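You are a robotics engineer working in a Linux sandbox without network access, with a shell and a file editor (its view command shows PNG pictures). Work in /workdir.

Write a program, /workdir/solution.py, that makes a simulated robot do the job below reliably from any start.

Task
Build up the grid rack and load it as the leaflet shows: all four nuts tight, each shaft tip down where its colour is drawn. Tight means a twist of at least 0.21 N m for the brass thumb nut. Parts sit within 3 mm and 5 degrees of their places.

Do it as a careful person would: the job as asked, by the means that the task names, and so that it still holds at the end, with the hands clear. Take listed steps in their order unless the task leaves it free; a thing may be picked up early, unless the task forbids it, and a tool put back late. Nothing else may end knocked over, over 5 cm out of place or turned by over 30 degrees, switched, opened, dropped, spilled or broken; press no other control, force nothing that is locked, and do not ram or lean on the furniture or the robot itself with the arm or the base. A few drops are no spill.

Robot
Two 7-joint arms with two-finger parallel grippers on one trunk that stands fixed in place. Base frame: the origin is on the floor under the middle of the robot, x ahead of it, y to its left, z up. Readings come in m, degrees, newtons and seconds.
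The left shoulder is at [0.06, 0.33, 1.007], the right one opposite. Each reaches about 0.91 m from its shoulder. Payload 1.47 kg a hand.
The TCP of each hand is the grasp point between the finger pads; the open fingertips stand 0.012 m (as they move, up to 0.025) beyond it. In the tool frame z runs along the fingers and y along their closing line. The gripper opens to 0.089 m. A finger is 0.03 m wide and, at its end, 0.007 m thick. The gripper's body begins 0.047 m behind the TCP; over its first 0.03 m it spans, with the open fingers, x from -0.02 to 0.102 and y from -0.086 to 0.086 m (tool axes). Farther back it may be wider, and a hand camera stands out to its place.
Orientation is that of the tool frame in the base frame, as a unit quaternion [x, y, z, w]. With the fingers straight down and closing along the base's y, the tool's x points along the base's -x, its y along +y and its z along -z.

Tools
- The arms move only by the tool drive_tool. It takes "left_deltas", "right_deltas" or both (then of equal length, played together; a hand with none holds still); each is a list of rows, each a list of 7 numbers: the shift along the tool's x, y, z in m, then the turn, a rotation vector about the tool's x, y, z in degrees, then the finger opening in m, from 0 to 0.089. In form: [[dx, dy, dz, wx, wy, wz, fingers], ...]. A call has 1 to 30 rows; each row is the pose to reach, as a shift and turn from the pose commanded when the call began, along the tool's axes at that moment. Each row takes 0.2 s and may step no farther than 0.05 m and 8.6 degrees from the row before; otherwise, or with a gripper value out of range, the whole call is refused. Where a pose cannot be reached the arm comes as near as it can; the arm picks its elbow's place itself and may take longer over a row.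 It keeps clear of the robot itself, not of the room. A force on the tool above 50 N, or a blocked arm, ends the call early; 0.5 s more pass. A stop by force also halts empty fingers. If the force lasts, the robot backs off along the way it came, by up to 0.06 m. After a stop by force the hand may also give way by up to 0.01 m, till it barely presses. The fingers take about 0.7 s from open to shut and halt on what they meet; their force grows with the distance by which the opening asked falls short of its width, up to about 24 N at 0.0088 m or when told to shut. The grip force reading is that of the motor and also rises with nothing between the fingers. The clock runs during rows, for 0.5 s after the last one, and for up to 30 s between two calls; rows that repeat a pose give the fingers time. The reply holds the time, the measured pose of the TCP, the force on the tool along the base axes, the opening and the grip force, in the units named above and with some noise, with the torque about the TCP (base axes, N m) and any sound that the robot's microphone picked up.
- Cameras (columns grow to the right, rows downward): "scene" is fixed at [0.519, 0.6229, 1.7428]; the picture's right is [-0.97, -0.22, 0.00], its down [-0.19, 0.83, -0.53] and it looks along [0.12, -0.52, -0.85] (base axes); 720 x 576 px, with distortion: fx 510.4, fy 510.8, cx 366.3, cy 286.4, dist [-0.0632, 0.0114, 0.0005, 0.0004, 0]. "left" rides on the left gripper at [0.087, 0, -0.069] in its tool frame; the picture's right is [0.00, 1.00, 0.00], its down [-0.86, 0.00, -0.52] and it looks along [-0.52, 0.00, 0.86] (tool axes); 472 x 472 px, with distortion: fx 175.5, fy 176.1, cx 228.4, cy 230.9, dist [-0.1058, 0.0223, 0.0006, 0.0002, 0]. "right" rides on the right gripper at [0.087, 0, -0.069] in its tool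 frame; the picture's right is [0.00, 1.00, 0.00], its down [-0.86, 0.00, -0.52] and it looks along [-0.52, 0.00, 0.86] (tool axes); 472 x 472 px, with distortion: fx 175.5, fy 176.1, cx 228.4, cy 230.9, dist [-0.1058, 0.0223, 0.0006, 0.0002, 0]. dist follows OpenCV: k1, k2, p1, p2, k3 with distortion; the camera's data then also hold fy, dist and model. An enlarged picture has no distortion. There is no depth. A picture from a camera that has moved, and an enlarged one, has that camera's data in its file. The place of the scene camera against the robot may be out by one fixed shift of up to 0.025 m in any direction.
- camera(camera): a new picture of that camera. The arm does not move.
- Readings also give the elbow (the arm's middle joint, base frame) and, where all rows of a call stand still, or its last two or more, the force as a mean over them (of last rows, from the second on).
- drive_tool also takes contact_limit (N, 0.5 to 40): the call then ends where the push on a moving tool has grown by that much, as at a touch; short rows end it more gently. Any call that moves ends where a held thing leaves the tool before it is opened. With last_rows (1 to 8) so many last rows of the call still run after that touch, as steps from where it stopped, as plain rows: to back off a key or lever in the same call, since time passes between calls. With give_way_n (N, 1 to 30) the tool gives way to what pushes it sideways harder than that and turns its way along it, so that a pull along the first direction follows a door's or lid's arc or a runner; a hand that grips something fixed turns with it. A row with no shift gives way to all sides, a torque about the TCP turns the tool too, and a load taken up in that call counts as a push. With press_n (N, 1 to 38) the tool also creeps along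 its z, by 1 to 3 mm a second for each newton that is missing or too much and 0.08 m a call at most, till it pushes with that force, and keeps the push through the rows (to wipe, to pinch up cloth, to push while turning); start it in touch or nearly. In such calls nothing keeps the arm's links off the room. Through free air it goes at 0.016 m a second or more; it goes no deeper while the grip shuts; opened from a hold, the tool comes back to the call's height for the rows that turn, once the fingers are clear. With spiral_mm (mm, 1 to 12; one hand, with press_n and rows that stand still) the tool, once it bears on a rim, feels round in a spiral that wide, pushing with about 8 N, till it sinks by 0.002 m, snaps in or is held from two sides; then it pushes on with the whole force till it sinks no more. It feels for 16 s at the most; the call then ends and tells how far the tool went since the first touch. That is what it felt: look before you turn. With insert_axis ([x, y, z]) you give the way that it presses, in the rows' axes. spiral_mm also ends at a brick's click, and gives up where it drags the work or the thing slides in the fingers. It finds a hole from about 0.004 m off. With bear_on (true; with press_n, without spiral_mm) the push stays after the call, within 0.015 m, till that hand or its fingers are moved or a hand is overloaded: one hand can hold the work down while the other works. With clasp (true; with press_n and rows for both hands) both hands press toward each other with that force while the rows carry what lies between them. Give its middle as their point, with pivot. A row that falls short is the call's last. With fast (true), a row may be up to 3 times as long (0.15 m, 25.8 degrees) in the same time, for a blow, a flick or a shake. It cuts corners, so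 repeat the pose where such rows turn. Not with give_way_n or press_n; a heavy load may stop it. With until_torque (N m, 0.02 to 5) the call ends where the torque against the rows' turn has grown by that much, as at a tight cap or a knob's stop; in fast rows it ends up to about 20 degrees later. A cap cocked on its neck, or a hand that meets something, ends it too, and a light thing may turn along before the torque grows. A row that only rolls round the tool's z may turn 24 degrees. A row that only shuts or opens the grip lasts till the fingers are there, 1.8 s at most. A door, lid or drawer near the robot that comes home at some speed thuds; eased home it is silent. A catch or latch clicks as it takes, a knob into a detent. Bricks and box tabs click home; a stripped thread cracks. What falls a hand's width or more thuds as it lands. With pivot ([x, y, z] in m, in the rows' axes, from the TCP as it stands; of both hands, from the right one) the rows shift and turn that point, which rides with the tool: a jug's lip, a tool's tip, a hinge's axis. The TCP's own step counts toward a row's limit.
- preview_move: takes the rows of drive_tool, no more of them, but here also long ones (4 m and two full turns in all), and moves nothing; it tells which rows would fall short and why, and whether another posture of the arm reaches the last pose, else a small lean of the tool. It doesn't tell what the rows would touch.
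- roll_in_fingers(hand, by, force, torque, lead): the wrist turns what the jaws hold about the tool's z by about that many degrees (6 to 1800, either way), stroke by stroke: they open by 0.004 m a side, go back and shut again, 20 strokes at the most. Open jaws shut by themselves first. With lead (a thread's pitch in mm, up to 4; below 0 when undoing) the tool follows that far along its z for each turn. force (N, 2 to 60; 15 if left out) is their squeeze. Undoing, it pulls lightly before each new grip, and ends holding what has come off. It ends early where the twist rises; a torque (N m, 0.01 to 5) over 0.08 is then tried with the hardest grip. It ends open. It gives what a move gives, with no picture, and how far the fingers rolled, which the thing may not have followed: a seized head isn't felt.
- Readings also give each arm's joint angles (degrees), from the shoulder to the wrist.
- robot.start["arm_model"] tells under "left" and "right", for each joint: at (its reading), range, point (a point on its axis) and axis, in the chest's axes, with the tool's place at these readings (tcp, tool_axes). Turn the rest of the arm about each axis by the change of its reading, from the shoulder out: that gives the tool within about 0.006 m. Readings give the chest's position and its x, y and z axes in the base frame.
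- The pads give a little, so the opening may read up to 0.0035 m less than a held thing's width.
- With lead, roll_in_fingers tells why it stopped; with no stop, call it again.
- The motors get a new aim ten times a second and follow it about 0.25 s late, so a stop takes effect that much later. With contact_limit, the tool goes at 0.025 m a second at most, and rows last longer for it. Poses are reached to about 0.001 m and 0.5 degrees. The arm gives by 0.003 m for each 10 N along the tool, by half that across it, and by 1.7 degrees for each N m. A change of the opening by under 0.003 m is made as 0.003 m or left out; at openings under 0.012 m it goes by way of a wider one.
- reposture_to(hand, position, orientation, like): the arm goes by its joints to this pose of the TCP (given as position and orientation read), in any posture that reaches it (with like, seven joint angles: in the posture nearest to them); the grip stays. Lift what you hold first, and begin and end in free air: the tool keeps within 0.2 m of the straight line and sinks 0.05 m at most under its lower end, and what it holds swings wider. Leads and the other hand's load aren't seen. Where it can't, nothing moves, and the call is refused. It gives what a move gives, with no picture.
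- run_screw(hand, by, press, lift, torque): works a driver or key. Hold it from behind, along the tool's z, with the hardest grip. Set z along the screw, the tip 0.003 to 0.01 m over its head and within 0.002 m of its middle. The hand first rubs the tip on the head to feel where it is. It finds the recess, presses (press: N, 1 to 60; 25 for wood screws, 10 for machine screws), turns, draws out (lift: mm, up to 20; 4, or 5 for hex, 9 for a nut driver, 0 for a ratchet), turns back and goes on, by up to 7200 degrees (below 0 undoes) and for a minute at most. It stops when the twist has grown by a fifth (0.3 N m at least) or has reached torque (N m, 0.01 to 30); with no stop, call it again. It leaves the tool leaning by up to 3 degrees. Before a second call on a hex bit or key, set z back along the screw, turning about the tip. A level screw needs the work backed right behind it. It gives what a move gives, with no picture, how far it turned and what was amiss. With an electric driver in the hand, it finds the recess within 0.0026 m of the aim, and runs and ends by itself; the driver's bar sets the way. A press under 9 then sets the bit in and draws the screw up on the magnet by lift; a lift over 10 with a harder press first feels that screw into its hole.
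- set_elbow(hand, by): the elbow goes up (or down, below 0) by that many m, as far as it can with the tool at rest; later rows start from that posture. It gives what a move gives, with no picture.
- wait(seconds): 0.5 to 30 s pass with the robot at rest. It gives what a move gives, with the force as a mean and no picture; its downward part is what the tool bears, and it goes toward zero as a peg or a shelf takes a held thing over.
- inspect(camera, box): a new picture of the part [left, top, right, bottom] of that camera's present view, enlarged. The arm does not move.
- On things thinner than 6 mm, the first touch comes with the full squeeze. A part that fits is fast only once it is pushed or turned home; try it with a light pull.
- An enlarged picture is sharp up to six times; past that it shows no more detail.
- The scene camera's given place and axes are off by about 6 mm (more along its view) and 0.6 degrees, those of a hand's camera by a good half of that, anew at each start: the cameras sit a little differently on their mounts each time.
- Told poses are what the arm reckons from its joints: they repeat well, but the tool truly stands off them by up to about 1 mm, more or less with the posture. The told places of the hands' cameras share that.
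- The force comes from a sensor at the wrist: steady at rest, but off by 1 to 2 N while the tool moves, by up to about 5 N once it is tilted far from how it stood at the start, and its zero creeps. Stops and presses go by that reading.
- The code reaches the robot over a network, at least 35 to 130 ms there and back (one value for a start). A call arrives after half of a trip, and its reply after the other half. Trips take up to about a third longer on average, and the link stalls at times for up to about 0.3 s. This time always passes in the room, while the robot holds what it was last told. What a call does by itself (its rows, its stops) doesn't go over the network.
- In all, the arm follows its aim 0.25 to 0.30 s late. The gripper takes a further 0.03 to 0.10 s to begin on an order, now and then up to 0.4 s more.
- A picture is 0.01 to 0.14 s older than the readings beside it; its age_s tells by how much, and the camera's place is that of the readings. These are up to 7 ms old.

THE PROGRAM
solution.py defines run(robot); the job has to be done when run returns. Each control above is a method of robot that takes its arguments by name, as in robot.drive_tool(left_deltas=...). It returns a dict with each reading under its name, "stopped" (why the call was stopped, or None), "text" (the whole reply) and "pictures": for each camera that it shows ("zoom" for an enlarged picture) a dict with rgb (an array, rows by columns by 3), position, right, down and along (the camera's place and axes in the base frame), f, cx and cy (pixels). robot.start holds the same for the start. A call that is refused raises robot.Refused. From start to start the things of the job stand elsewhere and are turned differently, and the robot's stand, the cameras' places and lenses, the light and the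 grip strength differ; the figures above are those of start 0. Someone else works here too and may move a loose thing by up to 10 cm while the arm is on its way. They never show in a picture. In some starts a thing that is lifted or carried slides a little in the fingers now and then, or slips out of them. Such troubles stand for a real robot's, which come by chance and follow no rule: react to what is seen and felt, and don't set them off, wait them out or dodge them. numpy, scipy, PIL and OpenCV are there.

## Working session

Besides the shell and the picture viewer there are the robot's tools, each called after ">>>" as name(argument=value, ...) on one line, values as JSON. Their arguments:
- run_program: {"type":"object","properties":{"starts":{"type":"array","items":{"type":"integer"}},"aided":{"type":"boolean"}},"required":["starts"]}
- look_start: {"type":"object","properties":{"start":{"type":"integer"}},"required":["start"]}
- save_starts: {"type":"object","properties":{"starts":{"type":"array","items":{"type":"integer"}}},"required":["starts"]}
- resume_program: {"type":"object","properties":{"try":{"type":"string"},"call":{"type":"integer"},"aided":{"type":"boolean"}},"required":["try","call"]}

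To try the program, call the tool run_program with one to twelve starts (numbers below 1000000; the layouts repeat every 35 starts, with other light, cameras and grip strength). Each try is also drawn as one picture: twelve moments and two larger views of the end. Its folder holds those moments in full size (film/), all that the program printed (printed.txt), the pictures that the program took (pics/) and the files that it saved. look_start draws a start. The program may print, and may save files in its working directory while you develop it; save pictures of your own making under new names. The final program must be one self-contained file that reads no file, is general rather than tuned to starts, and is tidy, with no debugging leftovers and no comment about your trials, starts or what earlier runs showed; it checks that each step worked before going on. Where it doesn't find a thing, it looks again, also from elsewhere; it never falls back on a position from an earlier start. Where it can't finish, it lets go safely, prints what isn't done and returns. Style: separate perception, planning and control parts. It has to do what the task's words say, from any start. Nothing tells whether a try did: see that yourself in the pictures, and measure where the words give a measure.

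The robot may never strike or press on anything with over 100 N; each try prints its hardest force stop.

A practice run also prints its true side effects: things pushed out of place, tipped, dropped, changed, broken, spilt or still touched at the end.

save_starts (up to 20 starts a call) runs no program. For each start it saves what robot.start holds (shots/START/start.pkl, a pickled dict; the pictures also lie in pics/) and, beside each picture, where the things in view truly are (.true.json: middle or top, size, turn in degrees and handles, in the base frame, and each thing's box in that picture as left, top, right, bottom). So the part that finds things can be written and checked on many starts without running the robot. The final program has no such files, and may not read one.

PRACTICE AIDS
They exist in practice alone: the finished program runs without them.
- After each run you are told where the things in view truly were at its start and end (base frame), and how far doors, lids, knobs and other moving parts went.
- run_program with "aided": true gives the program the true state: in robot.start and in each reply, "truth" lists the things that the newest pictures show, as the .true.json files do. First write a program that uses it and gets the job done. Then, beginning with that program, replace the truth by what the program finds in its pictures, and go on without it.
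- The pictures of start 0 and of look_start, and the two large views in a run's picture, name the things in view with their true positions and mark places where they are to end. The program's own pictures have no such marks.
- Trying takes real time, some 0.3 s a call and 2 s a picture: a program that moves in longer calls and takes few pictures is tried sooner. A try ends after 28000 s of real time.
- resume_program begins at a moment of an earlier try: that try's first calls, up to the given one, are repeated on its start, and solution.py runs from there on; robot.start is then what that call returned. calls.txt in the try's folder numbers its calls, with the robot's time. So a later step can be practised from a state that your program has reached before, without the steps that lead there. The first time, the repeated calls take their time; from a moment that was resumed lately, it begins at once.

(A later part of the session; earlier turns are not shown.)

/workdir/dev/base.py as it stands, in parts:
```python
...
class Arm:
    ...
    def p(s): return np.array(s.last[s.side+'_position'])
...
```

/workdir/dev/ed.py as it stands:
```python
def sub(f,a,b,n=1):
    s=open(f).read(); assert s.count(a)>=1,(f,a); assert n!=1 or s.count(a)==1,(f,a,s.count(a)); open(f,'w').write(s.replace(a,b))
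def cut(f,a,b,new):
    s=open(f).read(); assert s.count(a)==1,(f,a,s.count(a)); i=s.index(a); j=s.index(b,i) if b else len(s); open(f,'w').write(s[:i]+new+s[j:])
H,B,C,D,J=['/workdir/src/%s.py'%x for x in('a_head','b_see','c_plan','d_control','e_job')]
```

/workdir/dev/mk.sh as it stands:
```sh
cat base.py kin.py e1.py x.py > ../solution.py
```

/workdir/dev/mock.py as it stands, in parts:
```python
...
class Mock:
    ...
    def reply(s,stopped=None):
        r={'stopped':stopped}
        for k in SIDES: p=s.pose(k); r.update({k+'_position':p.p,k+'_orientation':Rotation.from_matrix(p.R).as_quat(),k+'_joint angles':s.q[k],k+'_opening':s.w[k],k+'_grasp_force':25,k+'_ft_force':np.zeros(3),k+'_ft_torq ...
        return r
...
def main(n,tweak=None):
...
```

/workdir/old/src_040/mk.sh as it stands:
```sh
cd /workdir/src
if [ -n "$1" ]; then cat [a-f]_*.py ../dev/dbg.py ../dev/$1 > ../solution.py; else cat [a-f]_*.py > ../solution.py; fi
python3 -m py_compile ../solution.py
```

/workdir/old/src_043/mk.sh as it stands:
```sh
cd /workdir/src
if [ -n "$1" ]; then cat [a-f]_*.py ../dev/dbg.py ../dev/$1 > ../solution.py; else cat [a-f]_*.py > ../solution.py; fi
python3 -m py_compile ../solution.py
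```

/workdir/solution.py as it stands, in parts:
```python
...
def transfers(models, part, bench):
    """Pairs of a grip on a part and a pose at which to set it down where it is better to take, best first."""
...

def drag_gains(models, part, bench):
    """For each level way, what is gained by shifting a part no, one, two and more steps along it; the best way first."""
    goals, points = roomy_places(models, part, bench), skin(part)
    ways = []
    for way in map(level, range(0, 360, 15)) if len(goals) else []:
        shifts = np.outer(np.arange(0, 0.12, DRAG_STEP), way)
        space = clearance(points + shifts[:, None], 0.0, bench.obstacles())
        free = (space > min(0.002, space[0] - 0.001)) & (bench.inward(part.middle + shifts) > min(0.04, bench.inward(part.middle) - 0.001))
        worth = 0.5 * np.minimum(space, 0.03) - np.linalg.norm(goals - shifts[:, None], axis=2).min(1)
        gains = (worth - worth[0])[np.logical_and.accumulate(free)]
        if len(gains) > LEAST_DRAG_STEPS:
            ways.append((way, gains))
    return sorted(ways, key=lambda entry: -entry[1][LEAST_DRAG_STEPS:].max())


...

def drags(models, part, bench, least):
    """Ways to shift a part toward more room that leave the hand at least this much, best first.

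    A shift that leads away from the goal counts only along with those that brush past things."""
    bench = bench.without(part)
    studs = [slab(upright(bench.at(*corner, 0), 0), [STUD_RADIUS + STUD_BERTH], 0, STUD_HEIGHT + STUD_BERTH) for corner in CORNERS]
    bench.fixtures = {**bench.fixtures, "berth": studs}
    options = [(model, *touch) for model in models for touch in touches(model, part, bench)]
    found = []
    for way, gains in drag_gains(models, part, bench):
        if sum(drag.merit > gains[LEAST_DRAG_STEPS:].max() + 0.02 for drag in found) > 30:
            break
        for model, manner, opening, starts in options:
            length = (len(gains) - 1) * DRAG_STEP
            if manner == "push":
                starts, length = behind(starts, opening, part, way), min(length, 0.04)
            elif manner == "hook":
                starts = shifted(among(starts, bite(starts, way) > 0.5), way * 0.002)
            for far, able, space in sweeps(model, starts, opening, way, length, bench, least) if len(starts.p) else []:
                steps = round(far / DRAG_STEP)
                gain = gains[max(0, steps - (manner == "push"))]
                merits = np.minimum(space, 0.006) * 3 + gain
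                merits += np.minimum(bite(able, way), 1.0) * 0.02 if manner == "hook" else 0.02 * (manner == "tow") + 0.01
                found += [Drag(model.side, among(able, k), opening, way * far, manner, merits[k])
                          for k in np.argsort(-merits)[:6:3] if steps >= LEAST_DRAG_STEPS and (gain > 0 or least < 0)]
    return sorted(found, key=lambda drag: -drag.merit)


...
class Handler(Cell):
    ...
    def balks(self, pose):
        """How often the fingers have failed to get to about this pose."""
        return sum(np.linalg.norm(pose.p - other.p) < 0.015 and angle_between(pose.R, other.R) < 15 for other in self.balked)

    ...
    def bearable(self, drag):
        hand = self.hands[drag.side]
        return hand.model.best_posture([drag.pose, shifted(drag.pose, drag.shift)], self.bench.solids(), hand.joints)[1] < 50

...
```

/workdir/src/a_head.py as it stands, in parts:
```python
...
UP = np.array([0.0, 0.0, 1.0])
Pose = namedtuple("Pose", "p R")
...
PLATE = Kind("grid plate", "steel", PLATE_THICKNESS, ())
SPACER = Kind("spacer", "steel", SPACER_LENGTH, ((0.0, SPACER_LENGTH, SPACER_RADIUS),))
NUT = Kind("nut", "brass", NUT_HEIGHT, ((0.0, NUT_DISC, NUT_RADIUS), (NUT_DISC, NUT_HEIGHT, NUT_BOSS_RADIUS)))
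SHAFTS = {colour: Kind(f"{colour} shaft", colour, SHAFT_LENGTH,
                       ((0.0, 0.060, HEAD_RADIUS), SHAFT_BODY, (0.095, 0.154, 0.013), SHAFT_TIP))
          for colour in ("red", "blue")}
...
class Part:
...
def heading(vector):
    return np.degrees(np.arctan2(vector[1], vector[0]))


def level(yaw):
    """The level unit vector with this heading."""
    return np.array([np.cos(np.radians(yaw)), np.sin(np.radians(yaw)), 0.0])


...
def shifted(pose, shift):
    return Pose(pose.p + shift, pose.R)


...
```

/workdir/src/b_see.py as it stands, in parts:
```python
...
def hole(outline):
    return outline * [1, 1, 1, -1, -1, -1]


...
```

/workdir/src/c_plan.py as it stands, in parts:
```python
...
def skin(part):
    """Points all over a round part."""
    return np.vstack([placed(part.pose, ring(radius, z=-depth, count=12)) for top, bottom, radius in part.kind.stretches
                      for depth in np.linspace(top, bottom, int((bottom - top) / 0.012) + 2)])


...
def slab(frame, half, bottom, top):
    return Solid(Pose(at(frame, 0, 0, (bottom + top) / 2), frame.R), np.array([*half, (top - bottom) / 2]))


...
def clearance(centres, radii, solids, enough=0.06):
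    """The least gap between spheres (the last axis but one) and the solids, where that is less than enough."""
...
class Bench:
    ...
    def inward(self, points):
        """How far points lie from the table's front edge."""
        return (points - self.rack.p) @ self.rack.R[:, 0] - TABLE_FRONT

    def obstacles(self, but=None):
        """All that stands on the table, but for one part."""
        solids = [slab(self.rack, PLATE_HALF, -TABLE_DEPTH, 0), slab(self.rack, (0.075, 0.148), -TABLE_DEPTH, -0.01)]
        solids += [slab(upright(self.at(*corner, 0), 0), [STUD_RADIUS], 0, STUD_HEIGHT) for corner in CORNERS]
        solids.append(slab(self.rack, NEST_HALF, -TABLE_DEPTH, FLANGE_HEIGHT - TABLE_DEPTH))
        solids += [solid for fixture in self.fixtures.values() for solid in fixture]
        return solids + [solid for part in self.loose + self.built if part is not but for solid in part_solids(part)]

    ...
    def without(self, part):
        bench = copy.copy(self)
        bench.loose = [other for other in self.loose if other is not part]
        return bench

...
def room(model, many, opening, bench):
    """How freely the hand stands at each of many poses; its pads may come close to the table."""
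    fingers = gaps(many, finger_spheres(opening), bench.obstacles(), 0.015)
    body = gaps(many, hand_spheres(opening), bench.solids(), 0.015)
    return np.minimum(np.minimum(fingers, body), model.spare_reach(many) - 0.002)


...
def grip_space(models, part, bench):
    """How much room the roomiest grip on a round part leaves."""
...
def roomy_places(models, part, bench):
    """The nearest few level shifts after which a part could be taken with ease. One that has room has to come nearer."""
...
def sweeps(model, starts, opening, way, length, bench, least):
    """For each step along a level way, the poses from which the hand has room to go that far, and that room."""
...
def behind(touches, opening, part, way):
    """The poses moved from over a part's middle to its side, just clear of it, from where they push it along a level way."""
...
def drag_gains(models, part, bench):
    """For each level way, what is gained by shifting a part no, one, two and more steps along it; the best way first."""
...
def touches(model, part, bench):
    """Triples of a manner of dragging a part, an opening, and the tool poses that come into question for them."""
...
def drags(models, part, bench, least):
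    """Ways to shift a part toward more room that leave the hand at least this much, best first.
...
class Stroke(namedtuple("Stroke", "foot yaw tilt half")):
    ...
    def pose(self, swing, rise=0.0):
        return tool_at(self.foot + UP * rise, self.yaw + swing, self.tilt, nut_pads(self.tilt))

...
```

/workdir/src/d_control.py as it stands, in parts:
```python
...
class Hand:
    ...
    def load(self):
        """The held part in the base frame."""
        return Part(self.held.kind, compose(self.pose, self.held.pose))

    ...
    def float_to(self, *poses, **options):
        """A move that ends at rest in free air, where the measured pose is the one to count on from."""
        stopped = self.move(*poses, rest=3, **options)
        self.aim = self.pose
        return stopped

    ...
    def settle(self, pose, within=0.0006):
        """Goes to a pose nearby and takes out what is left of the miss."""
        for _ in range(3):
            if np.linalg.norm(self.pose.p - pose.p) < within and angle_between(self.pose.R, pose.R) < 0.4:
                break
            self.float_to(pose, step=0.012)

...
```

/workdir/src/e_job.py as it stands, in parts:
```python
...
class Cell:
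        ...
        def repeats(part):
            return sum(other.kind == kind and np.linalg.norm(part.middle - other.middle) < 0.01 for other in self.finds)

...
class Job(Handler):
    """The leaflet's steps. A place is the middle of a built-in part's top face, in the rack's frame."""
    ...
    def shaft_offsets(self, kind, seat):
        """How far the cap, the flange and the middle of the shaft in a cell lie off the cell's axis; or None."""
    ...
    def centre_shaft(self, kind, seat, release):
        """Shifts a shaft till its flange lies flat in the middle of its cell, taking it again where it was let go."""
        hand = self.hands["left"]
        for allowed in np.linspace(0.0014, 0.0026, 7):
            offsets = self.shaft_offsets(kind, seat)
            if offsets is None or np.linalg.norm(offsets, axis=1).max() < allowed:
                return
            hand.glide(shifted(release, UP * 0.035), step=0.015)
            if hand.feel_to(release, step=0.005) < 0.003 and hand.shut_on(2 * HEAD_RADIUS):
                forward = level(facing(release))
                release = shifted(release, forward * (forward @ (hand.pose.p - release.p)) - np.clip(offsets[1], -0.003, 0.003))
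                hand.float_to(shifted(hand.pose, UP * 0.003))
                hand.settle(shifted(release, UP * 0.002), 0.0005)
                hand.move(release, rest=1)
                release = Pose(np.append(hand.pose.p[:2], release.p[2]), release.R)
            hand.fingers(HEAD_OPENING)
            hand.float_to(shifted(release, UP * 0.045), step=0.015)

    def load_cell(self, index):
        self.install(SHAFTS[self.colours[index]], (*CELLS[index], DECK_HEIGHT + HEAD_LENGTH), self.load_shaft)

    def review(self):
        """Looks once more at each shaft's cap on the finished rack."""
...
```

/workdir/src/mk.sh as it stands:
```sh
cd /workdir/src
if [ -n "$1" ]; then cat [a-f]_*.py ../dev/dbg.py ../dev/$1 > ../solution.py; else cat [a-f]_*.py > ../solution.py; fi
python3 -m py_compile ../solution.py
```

```bash
cd /workdir; sed -n 144,433p src/e_job.py
```

```text
                candidates += measure(views, kind, sighting, bench.table)
                if bench.likeliest(candidates)[0] > 0.62:
                    break
        return bench.likeliest(candidates)

    def examine(self, kind, centre):
        """A part of a kind that is not yet known, lying in any way near centre; or None."""
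        if kind == PLATE:
            side = self.side_of(centre)
            self.face(side, centre)
            plate = find_plate(self.eyes[side].view(), self.bench.rack, centre, (0.14, 0.16), np.arange(-0.03, 0.17, 0.02), PLATE_SLOPES)
            return None if plate is None else Part(PLATE, plate)
        quality, part = self.triangulate(kind, centre, 0.19, 25)
        if quality > 0.42:
            closer = self.triangulate(kind, part.middle, kind.length / 2 + 0.04, 35)
            if closer[0] > 0.5 or quality < 0.62:
                quality, part = closer
        return self.bench.settled(part) if quality > 0.5 else None

    def seek(self, kind, near):
        """Looks for a part of a kind, first where it was last and then all over the table; whether it was found.

        What is found in one place for the third time counts only if there is nothing else."""
        bench, found = self.bench, []

        def repeats(part):
            return sum(other.kind == kind and np.linalg.norm(part.middle - other.middle) < 0.01 for other in self.finds)

        lookouts = sorted((bench.at(*spot) for spot in LOOKOUTS), key=lambda point: np.linalg.norm((point - near)[:2]))
        for part in filter(None, (self.examine(kind, centre) for centre in [np.append(near[:2], bench.rack.p[2]), *lookouts])):
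            found.append(part)
            if repeats(part) < 2:
                break
        if found:
            bench.loose.insert(0, min(found, key=repeats))
            self.finds.append(bench.loose[0])
        return bool(found)

    def seek_lost(self):
        while self.bench.lost:
            part = self.bench.lost[-1]
            self.seek(part.kind, part.middle)
            self.bench.lost.pop()

    def stock(self, kind):
        """The loose parts of a kind, the last found first; looks for one if none is known."""
        if not any(part.kind == kind for part in self.bench.loose) and not self.seek(kind, self.bench.at(0, 0.3, 0)):
            raise Failure(f"no {kind.name} was found")
        return [part for part in self.bench.loose if part.kind == kind]

    def stud_top(self, side, corner):
        """A stud's top as the hand's camera sees it from where it is."""
        guess = self.bench.at(*corner, STUD_HEIGHT)
        top = locate(self.eyes[side].zoom(guess, 0.015), STUD_OUTLINE, guess, 0.005)
        return guess if top is None or np.linalg.norm(top - guess) > 0.005 else top

    def top_near(self, side, kind, guess, within, rise, plugged=False):
        """The middle of an upright part's top face as the hand's camera sees it from where it is, or None."""
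        view = self.eyes[side].zoom(guess, kind.stretches[0][2] + within + 0.005)
        return find_top(view, kind, guess, within, rise, plugged)


class Handler(Cell):
    """Taking loose parts up and setting them down."""

    def balks(self, pose):
        """How often the fingers have failed to get to about this pose."""
        return sum(np.linalg.norm(pose.p - other.p) < 0.015 and angle_between(pose.R, other.R) < 15 for other in self.balked)

    def workable(self, part, grips, onward):
        """One of the first grips that an arm can easily go on from, and its way; onward gives the poses to follow."""
        solids, best, least, rank = self.bench.solids(part), (None, None), 50.0, 0
        for grip in grips[:100]:
            hand = self.hands[grip.side]
            way = [grip.approach, grip.pose, grip.approach, *onward(grip)]
            strain = rank + 15 * self.balks(grip.pose) + hand.model.best_posture(way, solids, hand.joints)[1]
            if strain < least:
                best, least = (grip, way), strain
            rank += np.isfinite(strain)
            if least < rank + 7:
                break
        return best

    def close_look(self, side, part):
        """The part as the hand's camera sees it from where it is. It counts as lost till it is in the fingers.

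        A part that was missed here before, and then found in the same place, is only hidden from this side."""
        eye = self.eyes[side]
        seen = refit(eye.view() if part.kind == PLATE else eye.zoom(part.middle, part.kind.length / 2 + 0.025), part)
        self.bench.lose(part)
        if seen is None and all(np.linalg.norm(part.middle - spot) > 0.005 for spot in self.blind_spots):
            self.blind_spots.append(part.middle)
            raise Failure(f"the {part.kind.name} was not where it had been")
        return seen or part

    def grasp(self, part, grip, way):
        """Shuts a hand on a part; gives the hand."""
        hand = self.use(grip.side)
        self.balked.append(grip.pose)
        hand.travel(way, grip.opening)
        seen = self.close_look(grip.side, part)
        change = compose(seen.pose, inverse(part.pose))
        approach, pose = compose(change, grip.approach), compose(change, grip.pose)
        hand.settle(approach, 0.001)
        taken = hand.take_at(pose, grip.width)
        if not taken and part.kind.colour in SHAFTS and hand.grip < grip.width < hand.opening:
            # A finger's edge has met the shaft's shoulder.
            pose = shifted(pose, -0.003 * seen.pose.R[:, 2])
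            hand.fingers(grip.opening)
            taken = hand.take_at(pose, grip.width)
        if not taken:
            hand.fingers(grip.opening)
            hand.float_to(approach, step=0.01)
            raise Failure(f"the fingers missed the {part.kind.name}")
        self.balked.pop()
        self.finds.clear()
        self.bench.lost.remove(part)
        hand.hold(part.kind, compose(pose, grip.held))
        return hand

    def pick(self, part, grip, way):
        """Takes a part up and lifts it off what it lies on; gives the hand."""
        hand = self.grasp(part, grip, way)
        axis = hand.load.pose.R[:, 2]
        upright_rod = part.kind not in (NUT, PLATE) and axis[2] > 0.6
        hand.glide(shifted(hand.aim, axis * 0.042 if upright_rod else UP * (0.008 if part.kind == NUT else 0.03)), step=0.008)
        return hand

    def fetch(self, part, choice, onward, sides=SIDES):
        """Picks a part up by one of these holds; where none will do, moves it to a better place instead."""
        models = [self.hands[side].model for side in sides]
        grip, way = self.workable(part, free_grips(models, part, choice, self.bench) if choice else [], onward)
        if grip is None:
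            self.rearrange(part)
            raise Failure(f"the {part.kind.name} had to be moved first")
        return self.pick(part, grip, way)

    def rearrange(self, part):
        """Moves a part to the front of the rack, turned as near as can be to the way it is wanted."""
        pairs = transfers(self.models, part, self.bench)
        downs = {id(grip): down for grip, down in pairs}
        grip, way = self.workable(part, [grip for grip, _ in pairs], lambda grip: [shifted(downs[id(grip)], UP * 0.1), downs[id(grip)]])
        if grip is not None:
            self.put_down(self.pick(part, grip, way), downs[id(grip)], grip.opening)
        else:
            self.drag(part)

    def restore_plate(self, plate):
        """Lifts the grid plate back onto its stand, or slides it there where only outer holes have room."""
        model, stand = self.hands["left"].model, self.bench.plate_stand
        options = [] if stand is None else shifting_grips(model, plate, self.bench)
        grip, way = self.workable(plate, options, lambda grip: [compose(stand, inverse(grip.held))])
        if grip is None:
            raise Failure("there is no room to take the grid plate")
        if np.linalg.norm(grip.held.p) < 0.04:
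            self.unload(self.pick(plate, grip, way))
        else:
            hand = self.grasp(plate, grip, way)
            hand.move(shifted(way[-1], UP * 0.002), step=0.005, angle=2.0, contact_limit=20.0)
            hand.let_go(PLATE_OPENING, UP * 0.05)

    def put_down(self, hand, down, opening):
        hand.carry(shifted(down, UP * 0.015), down)
        hand.feel_to(shifted(down, -UP * 0.004), 3.0, 0.002)
        hand.let_go(opening, UP * 0.05)
        self.seek_lost()

    def bearable(self, drag):
        hand = self.hands[drag.side]
        return hand.model.best_posture([drag.pose, shifted(drag.pose, drag.shift)], self.bench.solids(), hand.joints)[1] < 50

    def drag(self, part):
        """Shifts a part along the table toward where there is room to take it."""
        options = (drag for least in (0.0015, -0.002)
                   for drag in sorted(drags(self.models, part, self.bench, least), key=lambda drag: self.balks(drag.pose)))
        drag = next(filter(self.bearable, options), None) if self.drags_left else None
        if drag is None:
            self.bench.lose(part)
            raise Failure(f"there is no room to take or to shift the {part.kind.name}")
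        self.drags_left -= 1
        self.balked.append(drag.pose)
        seen = refit(self.look(drag.side, part.middle, part.kind.length / 2 + 0.025, distance=0.2), part) or part
        hand, start = self.hands[drag.side], compose(seen.pose, compose(inverse(part.pose), drag.pose))
        hand.travel([shifted(start, UP * 0.03), start, shifted(start, drag.shift)], drag.opening)
        self.bench.lose(part)
        hand.settle(shifted(start, UP * 0.014), 0.0005)
        if drag.manner == "hook":
            hand.feel_to(shifted(start, -UP * 0.003), 3.0, 0.001)
            hand.wipe(drag.shift, 5.0)
        elif hand.feel_to(start, 3.0, 0.001) < 0.003:
            if drag.manner == "tow":
                hand.fingers(0.0)
                start = shifted(start, UP * 0.003)
            hand.feel_to(shifted(start, drag.shift), 14.0 if part.kind.colour in SHAFTS else 8.0, 0.002)
            hand.fingers(drag.opening)
        if hand.rise_to(hand.pose.p[2] + 0.04, step=0.005, contact_limit=12.0):
            hand.float_to(shifted(start, UP * 0.008), shifted(start, UP * 0.03), step=0.004, contact_limit=12.0)
        self.finds.clear()
        self.seek_lost()

    def measure_held(self, hand):
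        """Finds the round part in a hand; whether it lies there about as it was thought to."""
        eye, kind = self.eyes[hand.side], hand.held.kind

        def end_on(part, within=0.008):
            if unit(at(hand.pose, *CAMERA_IN_TOOL) - part.pose.p)[2] < 0.8 or part.lean > 15:
                return None
            return find_end_on(eye.zoom(part.pose.p, kind.stretches[0][2] + within + 0.004), part, within)

        seen = None if kind.colour in SHAFTS else end_on(hand.load)
        if seen is None:
            swung_part = self.from_the_side(hand) if kind != NUT and np.linalg.norm(hand.held.pose.p) < 0.04 else None
            guess = swung_part or hand.load
            seen = end_on(guess) or end_on(guess, 0.025) if kind.colour in SHAFTS else None
            seen = seen or find_held(eye.zoom((guess.pose.p + hand.pose.p) / 2, 0.06), guess, hand.pose, 0 if swung_part else 45)
        if seen is None:
            raise Failure(f"the {kind.name} is not seen in the hand")
        thought = hand.load.pose
        hand.hold(kind, seen.pose)
        return np.linalg.norm(seen.pose.p - thought.p) < 0.006 and np.linalg.norm(seen.pose.R[:, 2] - thought.R[:, 2]) < 0.05

    def from_the_side(self, hand):
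        """The part that hangs in a hand, swung as the other hand's camera sees it; or None."""
        other = self.hands[opposite(hand.side)]
        post = side_post(other.model, self.bench)
        if np.linalg.norm(other.pose.p - post.p) > 0.02:
            other.travel([post])
        return find_swung(self.eyes[other.side].zoom(hand.load.middle, 0.6 * hand.held.kind.length + 0.01), hand.load, hand.pose)

    def present(self, hand, stations):
        """Brings the load to the first of the stations that suit the way it lies in the fingers when it gets there."""
        for _ in range(3):
            way = stations(hand.held.pose)
            if room(hand.model, stacked(way), hand.opening, self.bench).min() < 0 and self.unload(hand):
                raise Failure("a part had slid too far in the fingers")
            hand.carry(*way)
            if self.measure_held(hand):
                return
        raise Failure(f"the {hand.held.kind.name} keeps sliding in the fingers")

    def unload(self, hand):
        """Sets what a hand holds down, the grid plate on its stand; whether there was a place for it."""
        if hand.held.kind == PLATE:
            stand, opening = self.bench.plate_stand, PLATE_OPENING
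            down = stand and compose(stand, inverse(hand.held.pose))
        else:
            opening = min(FULL_OPENING, hand.opening + 0.016)
            down, _ = set_down(hand.model, hand.load, hand.held.pose, opening, self.bench)
        if down is not None:
            self.put_down(hand, down, opening)
        return down is not None

    def persist(self, step, *arguments):
        """Repeats a step till it succeeds. A part that it fails with twice in the hand is set down and taken anew."""
        stuck = 0
        for tries_left in reversed(range(TRIES)):
            try:
                for hand in self.hands.values():
                    if hand.held and stuck > 1:
                        self.unload(hand)
                return step(*arguments)
            except (Failure, *NUMERICAL_ERRORS) as error:
                if not tries_left:
                    raise Failure(error) from error
                stuck = stuck + 1 if self.holder() else 0
                self.back_off()
        return None

    def stand_clear(self):
        """Sets down what the hands hold and takes them away from the bench."""
        for _ in range(3):
            with contextlib.suppress(Failure):
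                for hand in self.hands.values():
                    if hand.held and not self.unload(hand):
                        hand.feel_to(shifted(hand.pose, -UP * 0.25))
                        hand.let_go(FULL_OPENING, UP * 0.05)
                for side in SIDES:
                    self.park(side)
                return

    def holder(self):
        return next((hand for hand in self.hands.values() if hand.held), None)

    def back_off(self):
        """Lifts the empty hands away from whatever lies near their fingers."""
        for hand in self.hands.values():
            if not hand.held and hand.pose.p[2] < self.bench.table + 0.25:
                hand.rise_to(hand.pose.p[2] + 0.06, step=0.015)
```

```bash
cd /workdir; sed -n 615,705p src/e_job.py; sed -n 205,300p runs/043_start704/log.txt | grep -E "^(>>|==|!!)" | cut -c1-170 | head -40
```

```text
    def gauge(self):
        """Finds where the shafts' caps are to be from the four nuts, so that the camera's own errors cancel."""
        self.use("left")
        offsets = []
        for corner in CORNERS:
            guess = self.bench.at(*corner, DECK_HEIGHT + NUT_HEIGHT)
            top = self.top_from_above(NUT, guess)
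            if top is None or np.linalg.norm((top - guess)[:2]) > 0.006:
                raise Failure("a nut is not seen on its stud")
            offsets.append((top - guess) * [1, 1, 0])
        slopes = np.linalg.lstsq(np.insert(CORNERS, 2, 1, axis=1), np.array(offsets), rcond=None)[0]
        self.seats = {cell: self.bench.at(*cell, DECK_HEIGHT + HEAD_LENGTH) + [*cell, 1] @ slopes for cell in CELLS}

    def load_shaft(self, kind, place):
        """The right hand takes a lying shaft by its body and stands it up; the left takes it by its head."""
        left, right = self.hands["left"], self.hands["right"]
        seat = self.seats[place[:2]]
        wanted = head_hold(left.model, seat)

        def stations(held):
            seated = standing(held, seat, left.model.bearing(seat))
            return [shifted(seated, UP * (SHAFT_LENGTH - HEAD_LENGTH + 0.012)), seated]

        if self.holder() is None:
            shaft = min(self.stock(kind), key=lambda part: (self.in_tray(part), -part.pose.p[1]))
            if shaft.lean < 30:
                self.fetch(shaft, HEAD_HOLDS, lambda grip: stations(grip.held), ["left"])
            else:
                self.fetch(shaft, BODY_HOLDS, lambda grip: [shifted(grip.pose, UP * 0.1), handover(
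                    right.model, left.model, grip.held, wanted, self.bench.without(shaft))], ["right"])
        if right.held:
            self.pass_shaft(wanted, stations(wanted))
        right.travel([side_post(right.model, self.bench)])
        self.bench.rack = self.racks["left"]
        self.present(left, stations)
        self.centre_shaft(kind, seat, self.insert_shaft(*stations(left.held.pose)))

    def in_tray(self, shaft):
        return abs(shaft.lean - 90) < 1 and abs(shaft.pose.p[2] - self.bench.rack.p[2]) < 0.002

    def pass_shaft(self, wanted, onward):
        left, right, bench = self.hands["left"], self.hands["right"], self.bench
        kind = right.held.kind
        self.present(right, lambda held: [handover(right.model, left.model, held, wanted, bench)])
        right.settle(standing(right.held.pose, right.load.pose.p, facing(right.pose)), 0.001)
        taken = standing(wanted, right.load.pose.p, facing(right.pose) - HANDOVER_ANGLE)
        bench.rack = self.racks["left"]
        bench.fixtures["giver"] = [*part_solids(right.load), slab(right.pose, (0.11, 0.07), -0.3, -0.04)]
        try:
            left.travel([shifted(taken, UP * 0.05), taken, *onward], HEAD_OPENING)
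        finally:
            del bench.fixtures["giver"]
        cap = right.load.pose.p
        for rise, within in ((0.025, 0.02), (0.0, 0.008), (0.0, 0.008)):
            cap = self.top_near("left", kind, cap, within, within)
            if cap is None:
                raise Failure("the shaft's cap is not seen")
            goal = shifted(taken, cap - compose(taken, wanted).p + UP * rise)
            if np.linalg.norm(left.pose.p - goal.p) > 0.0015 and left.feel_to(goal, step=0.005) > 0.004:
                left.float_to(shifted(goal, UP * 0.05), step=0.01)
                raise Failure("the fingers did not get down beside the shaft's head")
        if not left.shut_on(2 * HEAD_RADIUS):
            left.fingers(HEAD_OPENING)
            raise Failure("the fingers missed the shaft's head")
        right.held = None
        left.hold(kind, upright(cap, 0.0))
        right.fingers(0.06)
        right.glide(withdrawn(right.pose, 0.12))

    def insert_shaft(self, over, seated):
        """Lowers the shaft through the grid plate, its tip through the lower plate and its shoulder into the cell.

        Gives the pose in which it was let go."""
        hand, yaw = self.hands["left"], facing(over)
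        try:
            hand.feel_in(over, [level(yaw) * far for far in (0.0, 0.008, -0.008, 0.016, -0.016)], 0.066, 0.005, 4.0)
            hand.float_to(shifted(over, -UP * 0.066), step=0.005)
            near = shifted(seated, UP * 0.028)
            if hand.feel_to(near, step=0.005) > 0.003:
                raise Failure("the shaft's body caught in its cell")
            hand.feel_in(near, search_pattern(yaw, 0.0025, 2)[:11], 0.0155, 0.0025, 5.0)
            hand.feel_in(shifted(seated, UP * 0.0125), search_pattern(yaw, 0.002, 2)[:11], 0.0155, 0.008, 5.0)
        except Failure:
            if hand.held:
                hand.float_to(Pose(np.append(hand.aim.p[:2], over.p[2]), hand.aim.R), step=0.01)
            raise
        release = hand.pose
        hand.let_go(HEAD_OPENING, UP * 0.045)
        return release

== install [spacer [0.074 0.119 0.106] method]
>> arrived  -> False 0.0s
== seek [spacer [753.4, 233.4, 872.3]]
>> measure  -> [[0.5092 space[699.0,263.0,754.7] ax[-0.99,0.084,0.11]] [0.4816 space[699.6,262.7,753.7] ax[-0.993,0.084,0.08]] [0.4663 space[699.6,262.9,754.3] ax[-0.991,
>> measure  -> [] 1.1s
>> measure  -> [] 1.1s
>> measure  -> [] 0.9s
>> measure  -> [] 0.8s
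>> measure  -> [[0.4879 space[652.0,327.9,762.7] ax[0.008,0.999,0.047]] [0.4879 space[651.7,328.2,761.0] ax[0.012,0.997,0.081]] [0.4798 space[651.9,327.7,762.2] ax[0.006,
>> measure  -> [[0.7622 space[699.7,259.1,750.8] ax[-1.0,0.009,0.029]] [0.747 space[699.6,259.1,750.7] ax[-1.0,0.01,0.028]] [0.7409 space[699.7,259.0,750.9] ax[-0.999,0.0
>> measure  -> [[0.7828 space[699.1,258.9,752.1] ax[1.0,-0.029,0.008]] [0.5893 space[699.8,260.6,749.3] ax[0.996,-0.073,0.055]] [0.576 space[699.7,260.4,749.6] ax[0.996,-
>> examine  -> space[699.1,258.9,753.4] ax[1.0,-0.029,0.008] 13.6s
>> arrived  -> False 0.0s
>> workable  -> [None None] 0.0s
== rearrange [space[699.1, 258.9, 753.4] ax[1.0, -0.029, 0.008]]
>> workable  -> [None None] 0.0s
== drag [space[699.1, 258.9, 753.4] ax[1.0, -0.029, 0.008]]
!! drag there is no room to take or to shift the spacer
== install [spacer [0.074 0.119 0.106] method]
>> arrived  -> False 0.0s
== seek [spacer [699.1, 258.9, 753.4]]
>> measure  -> [[0.862 space[699.6,259.0,750.9] ax[0.999,-0.023,0.022]] [0.6626 space[700.7,259.9,747.5] ax[0.996,-0.044,0.083]] [0.6319 space[700.8,260.3,747.2] ax[0.995
>> measure  -> [[0.5733 space[700.5,261.2,749.0] ax[0.995,-0.074,0.062]] [0.5432 space[699.1,263.6,750.8] ax[0.99,-0.023,0.138]] [0.4976 space[697.7,263.3,758.3] ax[-0.99
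>> measure  -> [[0.7587 space[699.3,259.0,752.2] ax[1.0,-0.029,0.006]] [0.7426 space[699.3,259.0,752.2] ax[1.0,-0.029,0.006]] [0.6486 space[698.7,256.9,756.2] ax[-0.999,0
>> examine  -> space[699.3,259.0,753.2] ax[1.0,-0.029,0.006] 7.1s
>> arrived  -> False 0.0s
>> workable  -> [None None] 0.0s
== rearrange [space[699.3, 259.0, 753.2] ax[1.0, -0.029, 0.006]]
>> workable  -> [None None] 0.0s
== drag [space[699.3, 259.0, 753.2] ax[1.0, -0.029, 0.006]]
!! drag there is no room to take or to shift the spacer
== install [spacer [0.074 0.119 0.106] method]
>> arrived  -> False 0.0s
== seek [spacer [699.3, 259.0, 753.2]]
>> measure  -> [[0.8148 space[699.4,258.8,751.9] ax[1.0,-0.019,0.009]] [0.6043 space[700.6,260.6,747.6] ax[0.994,-0.06,0.092]] [0.5859 space[700.6,260.4,748.0] ax[0.995,-
>> measure  -> [[0.5463 space[699.9,263.5,749.9] ax[0.995,-0.022,0.094]] [0.5066 space[700.4,263.2,749.5] ax[0.997,-0.023,0.079]] [0.5013 space[700.7,263.0,748.7] ax[0.99
>> measure  -> [[0.7212 space[699.3,258.9,751.9] ax[1.0,-0.029,0.005]] [0.7105 space[699.4,258.9,751.7] ax[1.0,-0.03,0.006]] [0.5857 space[698.8,256.4,755.1] ax[-0.999,0.
>> examine  -> space[699.3,258.9,753.2] ax[1.0,-0.029,0.005] 6.8s
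```

```bash
cd /workdir; cat > /tmp/e2.py <<'EOF'
exec(open('/workdir/dev/ed.py').read())
sub(J,'''        """Shifts a shaft till its flange lies flat in the middle of its cell, taking it again where it was let go."""
        hand = self.hands["left"]
        for allowed in np.linspace(0.0014, 0.0026, 7):
''','''        """Shifts a shaft till its flange lies flat in the middle of its cell, taking it again where it was let go.

        Later shifts lift it higher, in case the flange's edge has dipped into the hole."""
        hand = self.hands["left"]
        release = shifted(release, UP * min(0.0, seat[2] - 0.011 - release.p[2]))
        for allowed, lift in zip(np.linspace(0.0014, 0.0026, 7), (0.0025, 0.004, *[0.005] * 5)):
''',1)
sub(J,'''                hand.float_to(shifted(hand.pose, UP * 0.003))
                hand.settle(shifted(release, UP * 0.002), 0.0005)
''','''                hand.float_to(shifted(hand.pose, UP * (lift + 0.001)))
                hand.settle(shifted(release, UP * lift), 0.0005)
''',1)
sub(J,'''            hand.float_to(shifted(release, UP * 0.045), step=0.015)

''','''            hand.float_to(shifted(release, UP * 0.045), step=0.015)
        offsets = self.shaft_offsets(kind, seat)
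        if offsets is not None and np.linalg.norm(offsets, axis=1).max() > 0.003:
            print(f"Not done: a {kind.name} could not be brought within 3 mm of its place")

''',1)
sub(J,'''        What is found in one place for the third time counts only if there is nothing else."""''','''        What is found in one place for the third or sixth time counts only if there is nothing else."""''',1)
sub(J,'if repeats(part) < 2:','if repeats(part) not in (2, 5):',1)
EOF
python3 /tmp/e2.py; sh src/mk.sh
cat > dev/t60.py <<'EOF'
exec(open('/workdir/dev/mock.py').read().split('def main(')[0])
import pickle,time
S=[];f=open('/workdir/runs/043_start704/bench.pkl','rb')
while True:
    try:S.append(pickle.load(f))
    except EOFError:break
K={k.name:k for k in (NUT,SPACER,PLATE,*SHAFTS.values())}
n,d=[s for s in S if any(k=='spacer' and p[0][2]<.76 for k,p in s[1]['loose'])][0]
R=Mock(0); J=Job(R); b=J.bench; b.rack=Pose(*d['rack']); P=lambda L:[Part(K[k],Pose(*p)) for k,p in L]
b.loose=P(d['loose']); b.built=P(d['built']); SolidT=type(slab(b.rack,(1,1),0,1)); b.fixtures={k:[SolidT(Pose(*fr),h) for fr,h in v] for k,v in d['fix'].items()}
part=[p for p in b.loose if p.kind==SPACER and p.pose.p[2]<.76][0]
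bw=b.without(part)
for s in bw.obstacles():
    if abs(s.frame.p[1]-.26)<.25: print((s.frame.p*1e3).round(),(np.array(s.half)*1e3).round(),round(heading(s.frame.R[:,0])), (clearance(skin(part)[None],0.0,[s])*1e3).round(1))
for way,g in drag_gains(J.models,part,bw): print(way.round(2),(g*1e3).round())
for m in J.models:
    for manner,op,st in touches(m,part,bw):
        print(m.side,manner,op,len(st.p),[ (len(bs.p), (room(m,bs,op,bw).max()*1e3).round(1) if len(bs.p) else None) for way,g in drag_gains(J.models,part,bw)[:3] for bs in [behind(st,op,part,way)]])
for least in (.0015,-.002): print(len(drags(J.models,part,b,least)))
EOF
OMP_NUM_THREADS=1 timeout 60 python3 dev/t60.py; sed -n 690,762p src/c_plan.py
```

```text
[721.  80. 762.] [ 90. 135.  20.] 0 [31.]
[721.  80. 757.] [ 75. 148.  15.] 0 [18.]
[795. 199. 846.] [ 4. 64.] 0 [60.]
[647. 199. 846.] [ 4. 64.] 0 [52.8]
[721.  80. 745.] [100. 165.   3.] 0 [2.6]
[948.  26. 875.] [152. 212.   7.] -1 [60.]
[583. 421. 745.] [18. 33.  3.] 0 [60.]
[583. 421. 761.] [ 4. 19.] 0 [60.]
[584. 293. 745.] [18. 33.  3.] 0 [44.4]
[584. 293. 761.] [ 4. 19.] 0 [60.]
[584. 357. 745.] [18. 33.  3.] 0 [60.]
[584. 357. 761.] [ 4. 19.] 0 [60.]
[584. 486. 745.] [18. 33.  3.] 0 [60.]
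[584. 486. 761.] [ 4. 19.] 0 [60.]
[732. 369. 753.] [80.  6. 11.] 0 [60.]
[732. 449. 753.] [80.  6. 11.] 0 [60.]
[732. 409. 753.] [ 6. 40. 11.] 0 [60.]
[574. 182. 752.] [14.  5.] 0 [60.]
[574. 182. 744.] [8. 3.] 0 [60.]
[583. 421. 801.] [11. 53.] 0 [60.]
[584. 486. 801.] [11. 53.] 0 [60.]
[555. 119. 752.] [14.  5.] 0 [60.]
[555. 119. 744.] [8. 3.] 0 [60.]
[732. 409. 764.] [ 90. 135.   2.] 0 [6.4]
left push 0.012 300 []
left push 0.045 300 []
left push 0.085 300 []
right push 0.012 81 []
right push 0.045 75 []
right push 0.085 25 []
0
0
    for (end, choice), model in itertools.product(any_holds(part), models):
        downs = {}
        for grip in free_grips([model], end, choice, bench)[:100]:
            hold = tuple(np.round([*grip.held.p, *grip.held.R[:, 2]], 4))
            down, merit = downs[hold] = downs.get(hold) or set_down(model, end, grip.held, grip.opening, bench)
            if down is not None:
                found.append((grip.merit + merit, grip, down))
    return [(grip, down) for _, grip, down in sorted(found, key=lambda entry: -entry[0])]


DRAG_AXES = np.array([tool_axes(swing, tilt) @ rotation(UP, roll) for swing in range(-80, 81, 10)
                      for tilt in range(20, 66, 5) for roll in range(-90, 91, 10)])
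DRAG_STEP = 0.005
LEAST_DRAG_STEPS = 3
# The hand's edges stand out between its spheres, and a thin stud can catch on them.
STUD_BERTH = 0.0025


def roomy_places(models, part, bench):
    """The nearest few level shifts after which a part could be taken with ease. One that has room has to come nearer."""
    shifts = [level(yaw) * length for length in (0.025, 0.05, 0.08, 0.11, 0.15, 0.2) for yaw in range(0, 360, 30)]
    if bench.inward(part.middle) > 0.2 and grip_space(models, part, bench) > 0.005:
        shifts = [shift for shift in shifts if shift @ bench.rack.R[:, 0] < -0.04]
    found = []
    for shift in shifts:
        moved = Part(part.kind, shifted(part.pose, shift))
        if (clearance(skin(moved), 0.0, bench.obstacles()) > 0.004 and bench.inward(moved.middle) > 0.04
                and grip_space(models, moved, bench) > 0.007):
            found.append(shift)
        if len(found) == 3:
            break
    return np.reshape(found, (-1, 3))


def tip_poses(model, point, opening, bench):
    """The roomiest tool poses that bring the lowest corner of the fingertips to a point."""
    axes = rotation(UP, model.bearing(point)) @ DRAG_AXES
    corners = np.vstack([pad_corners(opening, 0.001), pad_corners(opening, 0.006)]) @ axes.transpose(0, 2, 1)
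    weights = np.exp((corners[:, :, 2:].min(1, keepdims=True) - corners[:, :, 2:]) / 0.001)
    poses = Pose(point - (corners * weights).sum(1) / weights.sum(1), axes)
    poses = among(poses, model.spare_reach(poses) > -0.01)
    space = room(model, poses, opening, bench)
    poses = among(poses, [k for k in np.argsort(-space, kind="stable")[:600] if space[k] > -0.012])
    return among(poses, np.nonzero(model.able(poses, bench.solids()))[0][:300])


def bite(many, way):
    """How steeply the fingertips' lowest corner stands against a bore's rim when it is drawn along a level way."""
    edges = many.R[:, :, [0, 2]] * np.sign(many.R[:, 2:, [0, 2]])
    return (edges[:, 2] / np.maximum(way @ edges, 0.5)).min(1)


def sweeps(model, starts, opening, way, length, bench, least):
    """For each step along a level way, the poses from which the hand has room to go that far, and that room."""
    space = room(model, shifted(starts, UP * 0.03), opening, bench)
    for far in np.arange(0, length + 1e-6, DRAG_STEP):
        space = np.minimum(space, room(model, shifted(starts, way * far), opening, bench))
        starts, space = among(starts, space > least), space[space > least]
        if not len(space):
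            return
        yield far, starts, space


def behind(touches, opening, part, way):
    """The poses moved from over a part's middle to its side, just clear of it, from where they push it along a level way."""
    line = part.middle - np.outer(np.arange(0, 0.12, 0.001), way)
    side = line[(clearance(line[:, None], 0.0, part_solids(part)) > 0.004).argmax()]
    shifts = side - part.middle - UP * 0.002 - np.outer(np.arange(0, 0.025, 0.003), way)
    fingers, solids = finger_spheres(opening), part_solids(part)
    free = np.array([[gaps(shifted(touches, shift + UP * rise), fingers, solids) > 0.002 for rise in (0.0, 0.012)] for shift in shifts]).all(1)
    return among(shifted(touches, shifts[free.argmax(0)]), free.any(0))
```

```bash
cd /workdir; cat > dev/t61.py <<'EOF'
exec(open('/workdir/dev/t60.py').read().split('for s in bw.obstacles')[0])
print('inward',bw.inward(part.middle),'gs',grip_space(J.models,part,bw),'goals',roomy_places(J.models,part,bw))
for yaw in (180,0):
  for L in (.025,.05,.08,.11,.15,.2):
    mv=Part(part.kind,shifted(part.pose,level(yaw)*L))
    print(yaw,L,'cl %.1f inw %.0f gs %.1f'%(clearance(skin(mv),0.0,bw.obstacles())*1e3,bw.inward(mv.middle)*1e3,grip_space(J.models,mv,bw)*1e3))
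for m in J.models[:1]:
    for manner,op,st in touches(m,part,bw):
        for yaw in (180,0):
            way=level(yaw); bs=behind(st,op,part,way)
            print(m.side,manner,op,yaw,len(bs.p),[(round(far*1e3),len(a.p),round(sp.max()*1e3,1)) for far,a,sp in sweeps(m,bs,op,way,.04,bw,-.002)] if len(bs.p) else None)
EOF
OMP_NUM_THREADS=1 timeout 60 python3 dev/t61.py; grep -n -A14 "^def grip_space\|^def any_holds\|^def free_grips" src/c_plan.py; grep -n -A6 "def inward" src/c_plan.py
```

```text
inward 0.1983002621833384 gs -1.0 goals []
180 0.025 cl 2.5 inw 173 gs -1000.0
180 0.05 cl -1.5 inw 148 gs 3.6
180 0.08 cl -1.7 inw 118 gs 2.5
180 0.11 cl -2.0 inw 88 gs 7.2
180 0.15 cl -2.3 inw 48 gs 15.0
180 0.2 cl 13.4 inw -2 gs 15.0
0 0.025 cl 2.6 inw 223 gs -1000.0
0 0.05 cl 2.6 inw 248 gs -1000.0
0 0.08 cl 3.0 inw 278 gs -1000.0
0 0.11 cl 4.0 inw 308 gs 0.8
0 0.15 cl 5.0 inw 348 gs 3.8
0 0.2 cl 9.1 inw 398 gs -1000.0
left push 0.012 180 300 [(0, 296, np.float64(9.1)), (5, 296, np.float64(9.1)), (10, 296, np.float64(9.1)), (15, 296, np.float64(9.0)), (20, 296, np.float64(9.0)), (25, 294, np.float64(8.9)), (30, 293, np.float64(8.8)), (35, 293, np.float64(8.8)), (40, 293, np.float64(8.7))]
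left push 0.012 0 277 [(0, 272, np.float64(14.0)), (5, 264, np.float64(11.2)), (10, 258, np.float64(9.9)), (15, 255, np.float64(8.5)), (20, 252, np.float64(8.1)), (25, 246, np.float64(8.1)), (30, 243, np.float64(8.1)), (35, 239, np.float64(7.9)), (40, 233, np.float64(7.7))]
left push 0.045 180 294 [(0, 262, np.float64(11.5)), (5, 261, np.float64(11.5)), (10, 260, np.float64(11.4)), (15, 260, np.float64(11.4)), (20, 259, np.float64(11.3)), (25, 256, np.float64(11.3)), (30, 254, np.float64(11.2)), (35, 253, np.float64(11.1)), (40, 251, np.float64(11.1))]
left push 0.045 0 280 [(0, 225, np.float64(12.3)), (5, 219, np.float64(11.7)), (10, 214, np.float64(10.8)), (15, 210, np.float64(10.7)), (20, 208, np.float64(10.6)), (25, 206, np.float64(10.5)), (30, 206, np.float64(10.5)), (35, 204, np.float64(8.8)), (40, 203, np.float64(8.8))]
left push 0.085 180 300 [(0, 269, np.float64(12.5)), (5, 268, np.float64(12.4)), (10, 260, np.float64(12.4)), (15, 258, np.float64(12.4)), (20, 257, np.float64(12.4)), (25, 256, np.float64(12.4)), (30, 255, np.float64(12.4)), (35, 254, np.float64(12.4)), (40, 254, np.float64(12.4))]
left push 0.085 0 269 [(0, 244, np.float64(15.0)), (5, 237, np.float64(14.9)), (10, 236, np.float64(14.6)), (15, 231, np.float64(13.6)), (20, 228, np.float64(12.4)), (25, 223, np.float64(12.4)), (30, 217, np.float64(12.3)), (35, 215, np.float64(12.2)), (40, 207, np.float64(12.2))]
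622:def free_grips(models, part, choice, bench):
623-    """The grips of these arms that have room, best first."""
624-    found = [grip for model in models for grip in grips(model, part, choice, bench) if grip.space > LEAST_SPACE]
625-    return sorted(found, key=lambda grip: -grip.merit)
626-
627-
628:def any_holds(part):
629-    """All the holds by which a round part may be moved, each with the part as seen from the end that they count from."""
630-    if part.kind == NUT:
631-        return [(part, NUT_HOLDS if part.lean < 15 else ANY_NUT_HOLDS if part.lean < 165 else UPTURNED_NUT_HOLDS)]
632-    if part.kind == SPACER:
633-        return [(part, ANY_SPACER_HOLDS), (part.reversed(), ANY_SPACER_HOLDS)]
634-    return [(part, ANY_BODY_HOLDS)]
635-
636-
637:def grip_space(models, part, bench):
638-    """How much room the roomiest grip on a round part leaves."""
639-    best = -1.0
640-    for (end, choice), model in itertools.product(any_holds(part), models):
641-        options = [grip for grip in grips(model, end, choice, bench.without(part), 3) if grip.space > max(best, 0.0)][:24]
642-        able = model.able(stacked([grip.pose for grip in options]), bench.solids(part))
643-        best = max([best, *(grip.space for grip, good in zip(options, able) if good)])
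644-    return best
645-
646-
647-def rests(part):
648-    """Leans at which a part may be set down to advantage, with their merits."""
649-    if part.kind == NUT:
650-        return [(lean, -abs(lean) / 8 - 6 * (abs(lean) > 35)) for lean in range(-100, 101, 10) if abs(lean) <= max(0, part.lean - 40)]
651-    return [(0, 0.0), (-90, -12.0), (90, -12.0)] if part.kind == SPACER else [(-90, 0.0), (90, 0.0)]
282:    def inward(self, points):
283-        """How far points lie from the table's front edge."""
284-        return (points - self.rack.p) @ self.rack.R[:, 0] - TABLE_FRONT
285-
286-    def obstacles(self, but=None):
287-        """All that stands on the table, but for one part."""
288-        solids = [slab(self.rack, PLATE_HALF, -TABLE_DEPTH, 0), slab(self.rack, (0.075, 0.148), -TABLE_DEPTH, -0.01)]
```

```bash
cd /workdir; cat > /tmp/e3.py <<'EOF'
exec(open('/workdir/dev/ed.py').read())
sub(C,'def roomy_places(models, part, bench):','def roomy_places(models, part, bench, graze):',1)
sub(C,'if (clearance(skin(moved), 0.0, bench.obstacles()) > 0.004 and','if (clearance(skin(moved), 0.0, bench.obstacles()) > 0.004 - graze and',1)
sub(C,'def drag_gains(models, part, bench):','def drag_gains(models, part, bench, graze):',1)
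sub(C,'goals, points = roomy_places(models, part, bench), skin(part)','goals, points = roomy_places(models, part, bench, graze), skin(part)',1)
sub(C,'''        free = (space > min(0.002, space[0] - 0.001)) & (bench.inward(part.middle + shifts) > min(0.04, bench.inward(part.middle) - 0.001))
''','''        free = space > min(0.002, space[0] - 0.001) - graze
        free &= bench.inward(part.middle + shifts) > min(0.04, bench.inward(part.middle) - 0.001)
''',1)
sub(C,'def drags(models, part, bench, least):','def drags(models, part, bench, least, graze):',1)
sub(C,'''    A shift that leads away from the goal counts only along with those that brush past things."""''','''    A shift that leads away from the goal counts only along with those in which the hand brushes past things.
    graze is how much nearer than usual the part itself may come to them."""''',1)
sub(C,'for way, gains in drag_gains(models, part, bench):','for way, gains in drag_gains(models, part, bench, graze):',1)
sub(J,'''        options = (drag for least in (0.0015, -0.002)
                   for drag in sorted(drags(self.models, part, self.bench, least), key=lambda drag: self.balks(drag.pose)))''',
'''        options = (drag for margins in ((0.0015, 0.0), (-0.002, 0.0), (0.0015, 0.007))
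                   for drag in sorted(drags(self.models, part, self.bench, *margins), key=lambda drag: self.balks(drag.pose)))''',1)
EOF
python3 /tmp/e3.py; sh src/mk.sh; grep -n "roomy_places\|drag_gains(\|drags(" src/*.py | cut -c1-140
cat > dev/t62.py <<'EOF'
exec(open('/workdir/dev/t60.py').read().split('for s in bw.obstacles')[0])
J.link.readings.update(R.reply())
for k in range(3):
    pr=transfers(J.models,part,b); print('at',(part.middle*1e3).round(),'transfers',len(pr),'gs',grip_space(J.models,part,b))
    D=drags(J.models,part,b,.0015,0.0) or drags(J.models,part,b,-.002,0.0) or drags(J.models,part,b,.0015,.007)
    print(len(D),[(d.side,d.manner,d.opening,(d.shift*1e3).round().tolist(),J.bearable(d)) for d in D[:3]])
    if not D: break
    b.loose.remove(part); part=Part(part.kind,shifted(part.pose,D[0].shift*.87)); b.loose.append(part)
EOF
OMP_NUM_THREADS=1 timeout 70 python3 dev/t62.py; python3 -m pyflakes solution.py 2>&1 | head
```

```text
src/c_plan.py:708:def roomy_places(models, part, bench, graze):
src/c_plan.py:763:def drag_gains(models, part, bench, graze):
src/c_plan.py:765:    goals, points = roomy_places(models, part, bench, graze), skin(part)
src/c_plan.py:792:def drags(models, part, bench, least, graze):
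src/c_plan.py:802:    for way, gains in drag_gains(models, part, bench, graze):
src/e_job.py:318:                   for drag in sorted(drags(self.models, part, self.bench, *margins), key=lambda drag: self.balks(drag.pose
at [699. 259. 753.] transfers 0 gs -1.0
130 [('left', 'push', 0.012, [-40.0, 0.0, 0.0], np.True_), ('left', 'push', 0.012, [-40.0, 0.0, 0.0], np.True_), ('left', 'push', 0.045, [-40.0, 0.0, 0.0], np.True_)]
at [664. 259. 753.] transfers 0 gs -1.0
116 [('left', 'push', 0.012, [-40.0, 0.0, 0.0], np.True_), ('left', 'push', 0.012, [-40.0, 0.0, 0.0], np.True_), ('left', 'push', 0.045, [-40.0, 0.0, 0.0], np.True_)]
at [630. 259. 753.] transfers 2 gs 0.003904740028349547
66 [('left', 'push', 0.012, [-40.0, 0.0, 0.0], np.True_), ('left', 'push', 0.012, [-40.0, 0.0, 0.0], np.True_), ('left', 'push', 0.045, [-40.0, 0.0, 0.0], np.True_)]
python3.13: No module named pyflakes
```

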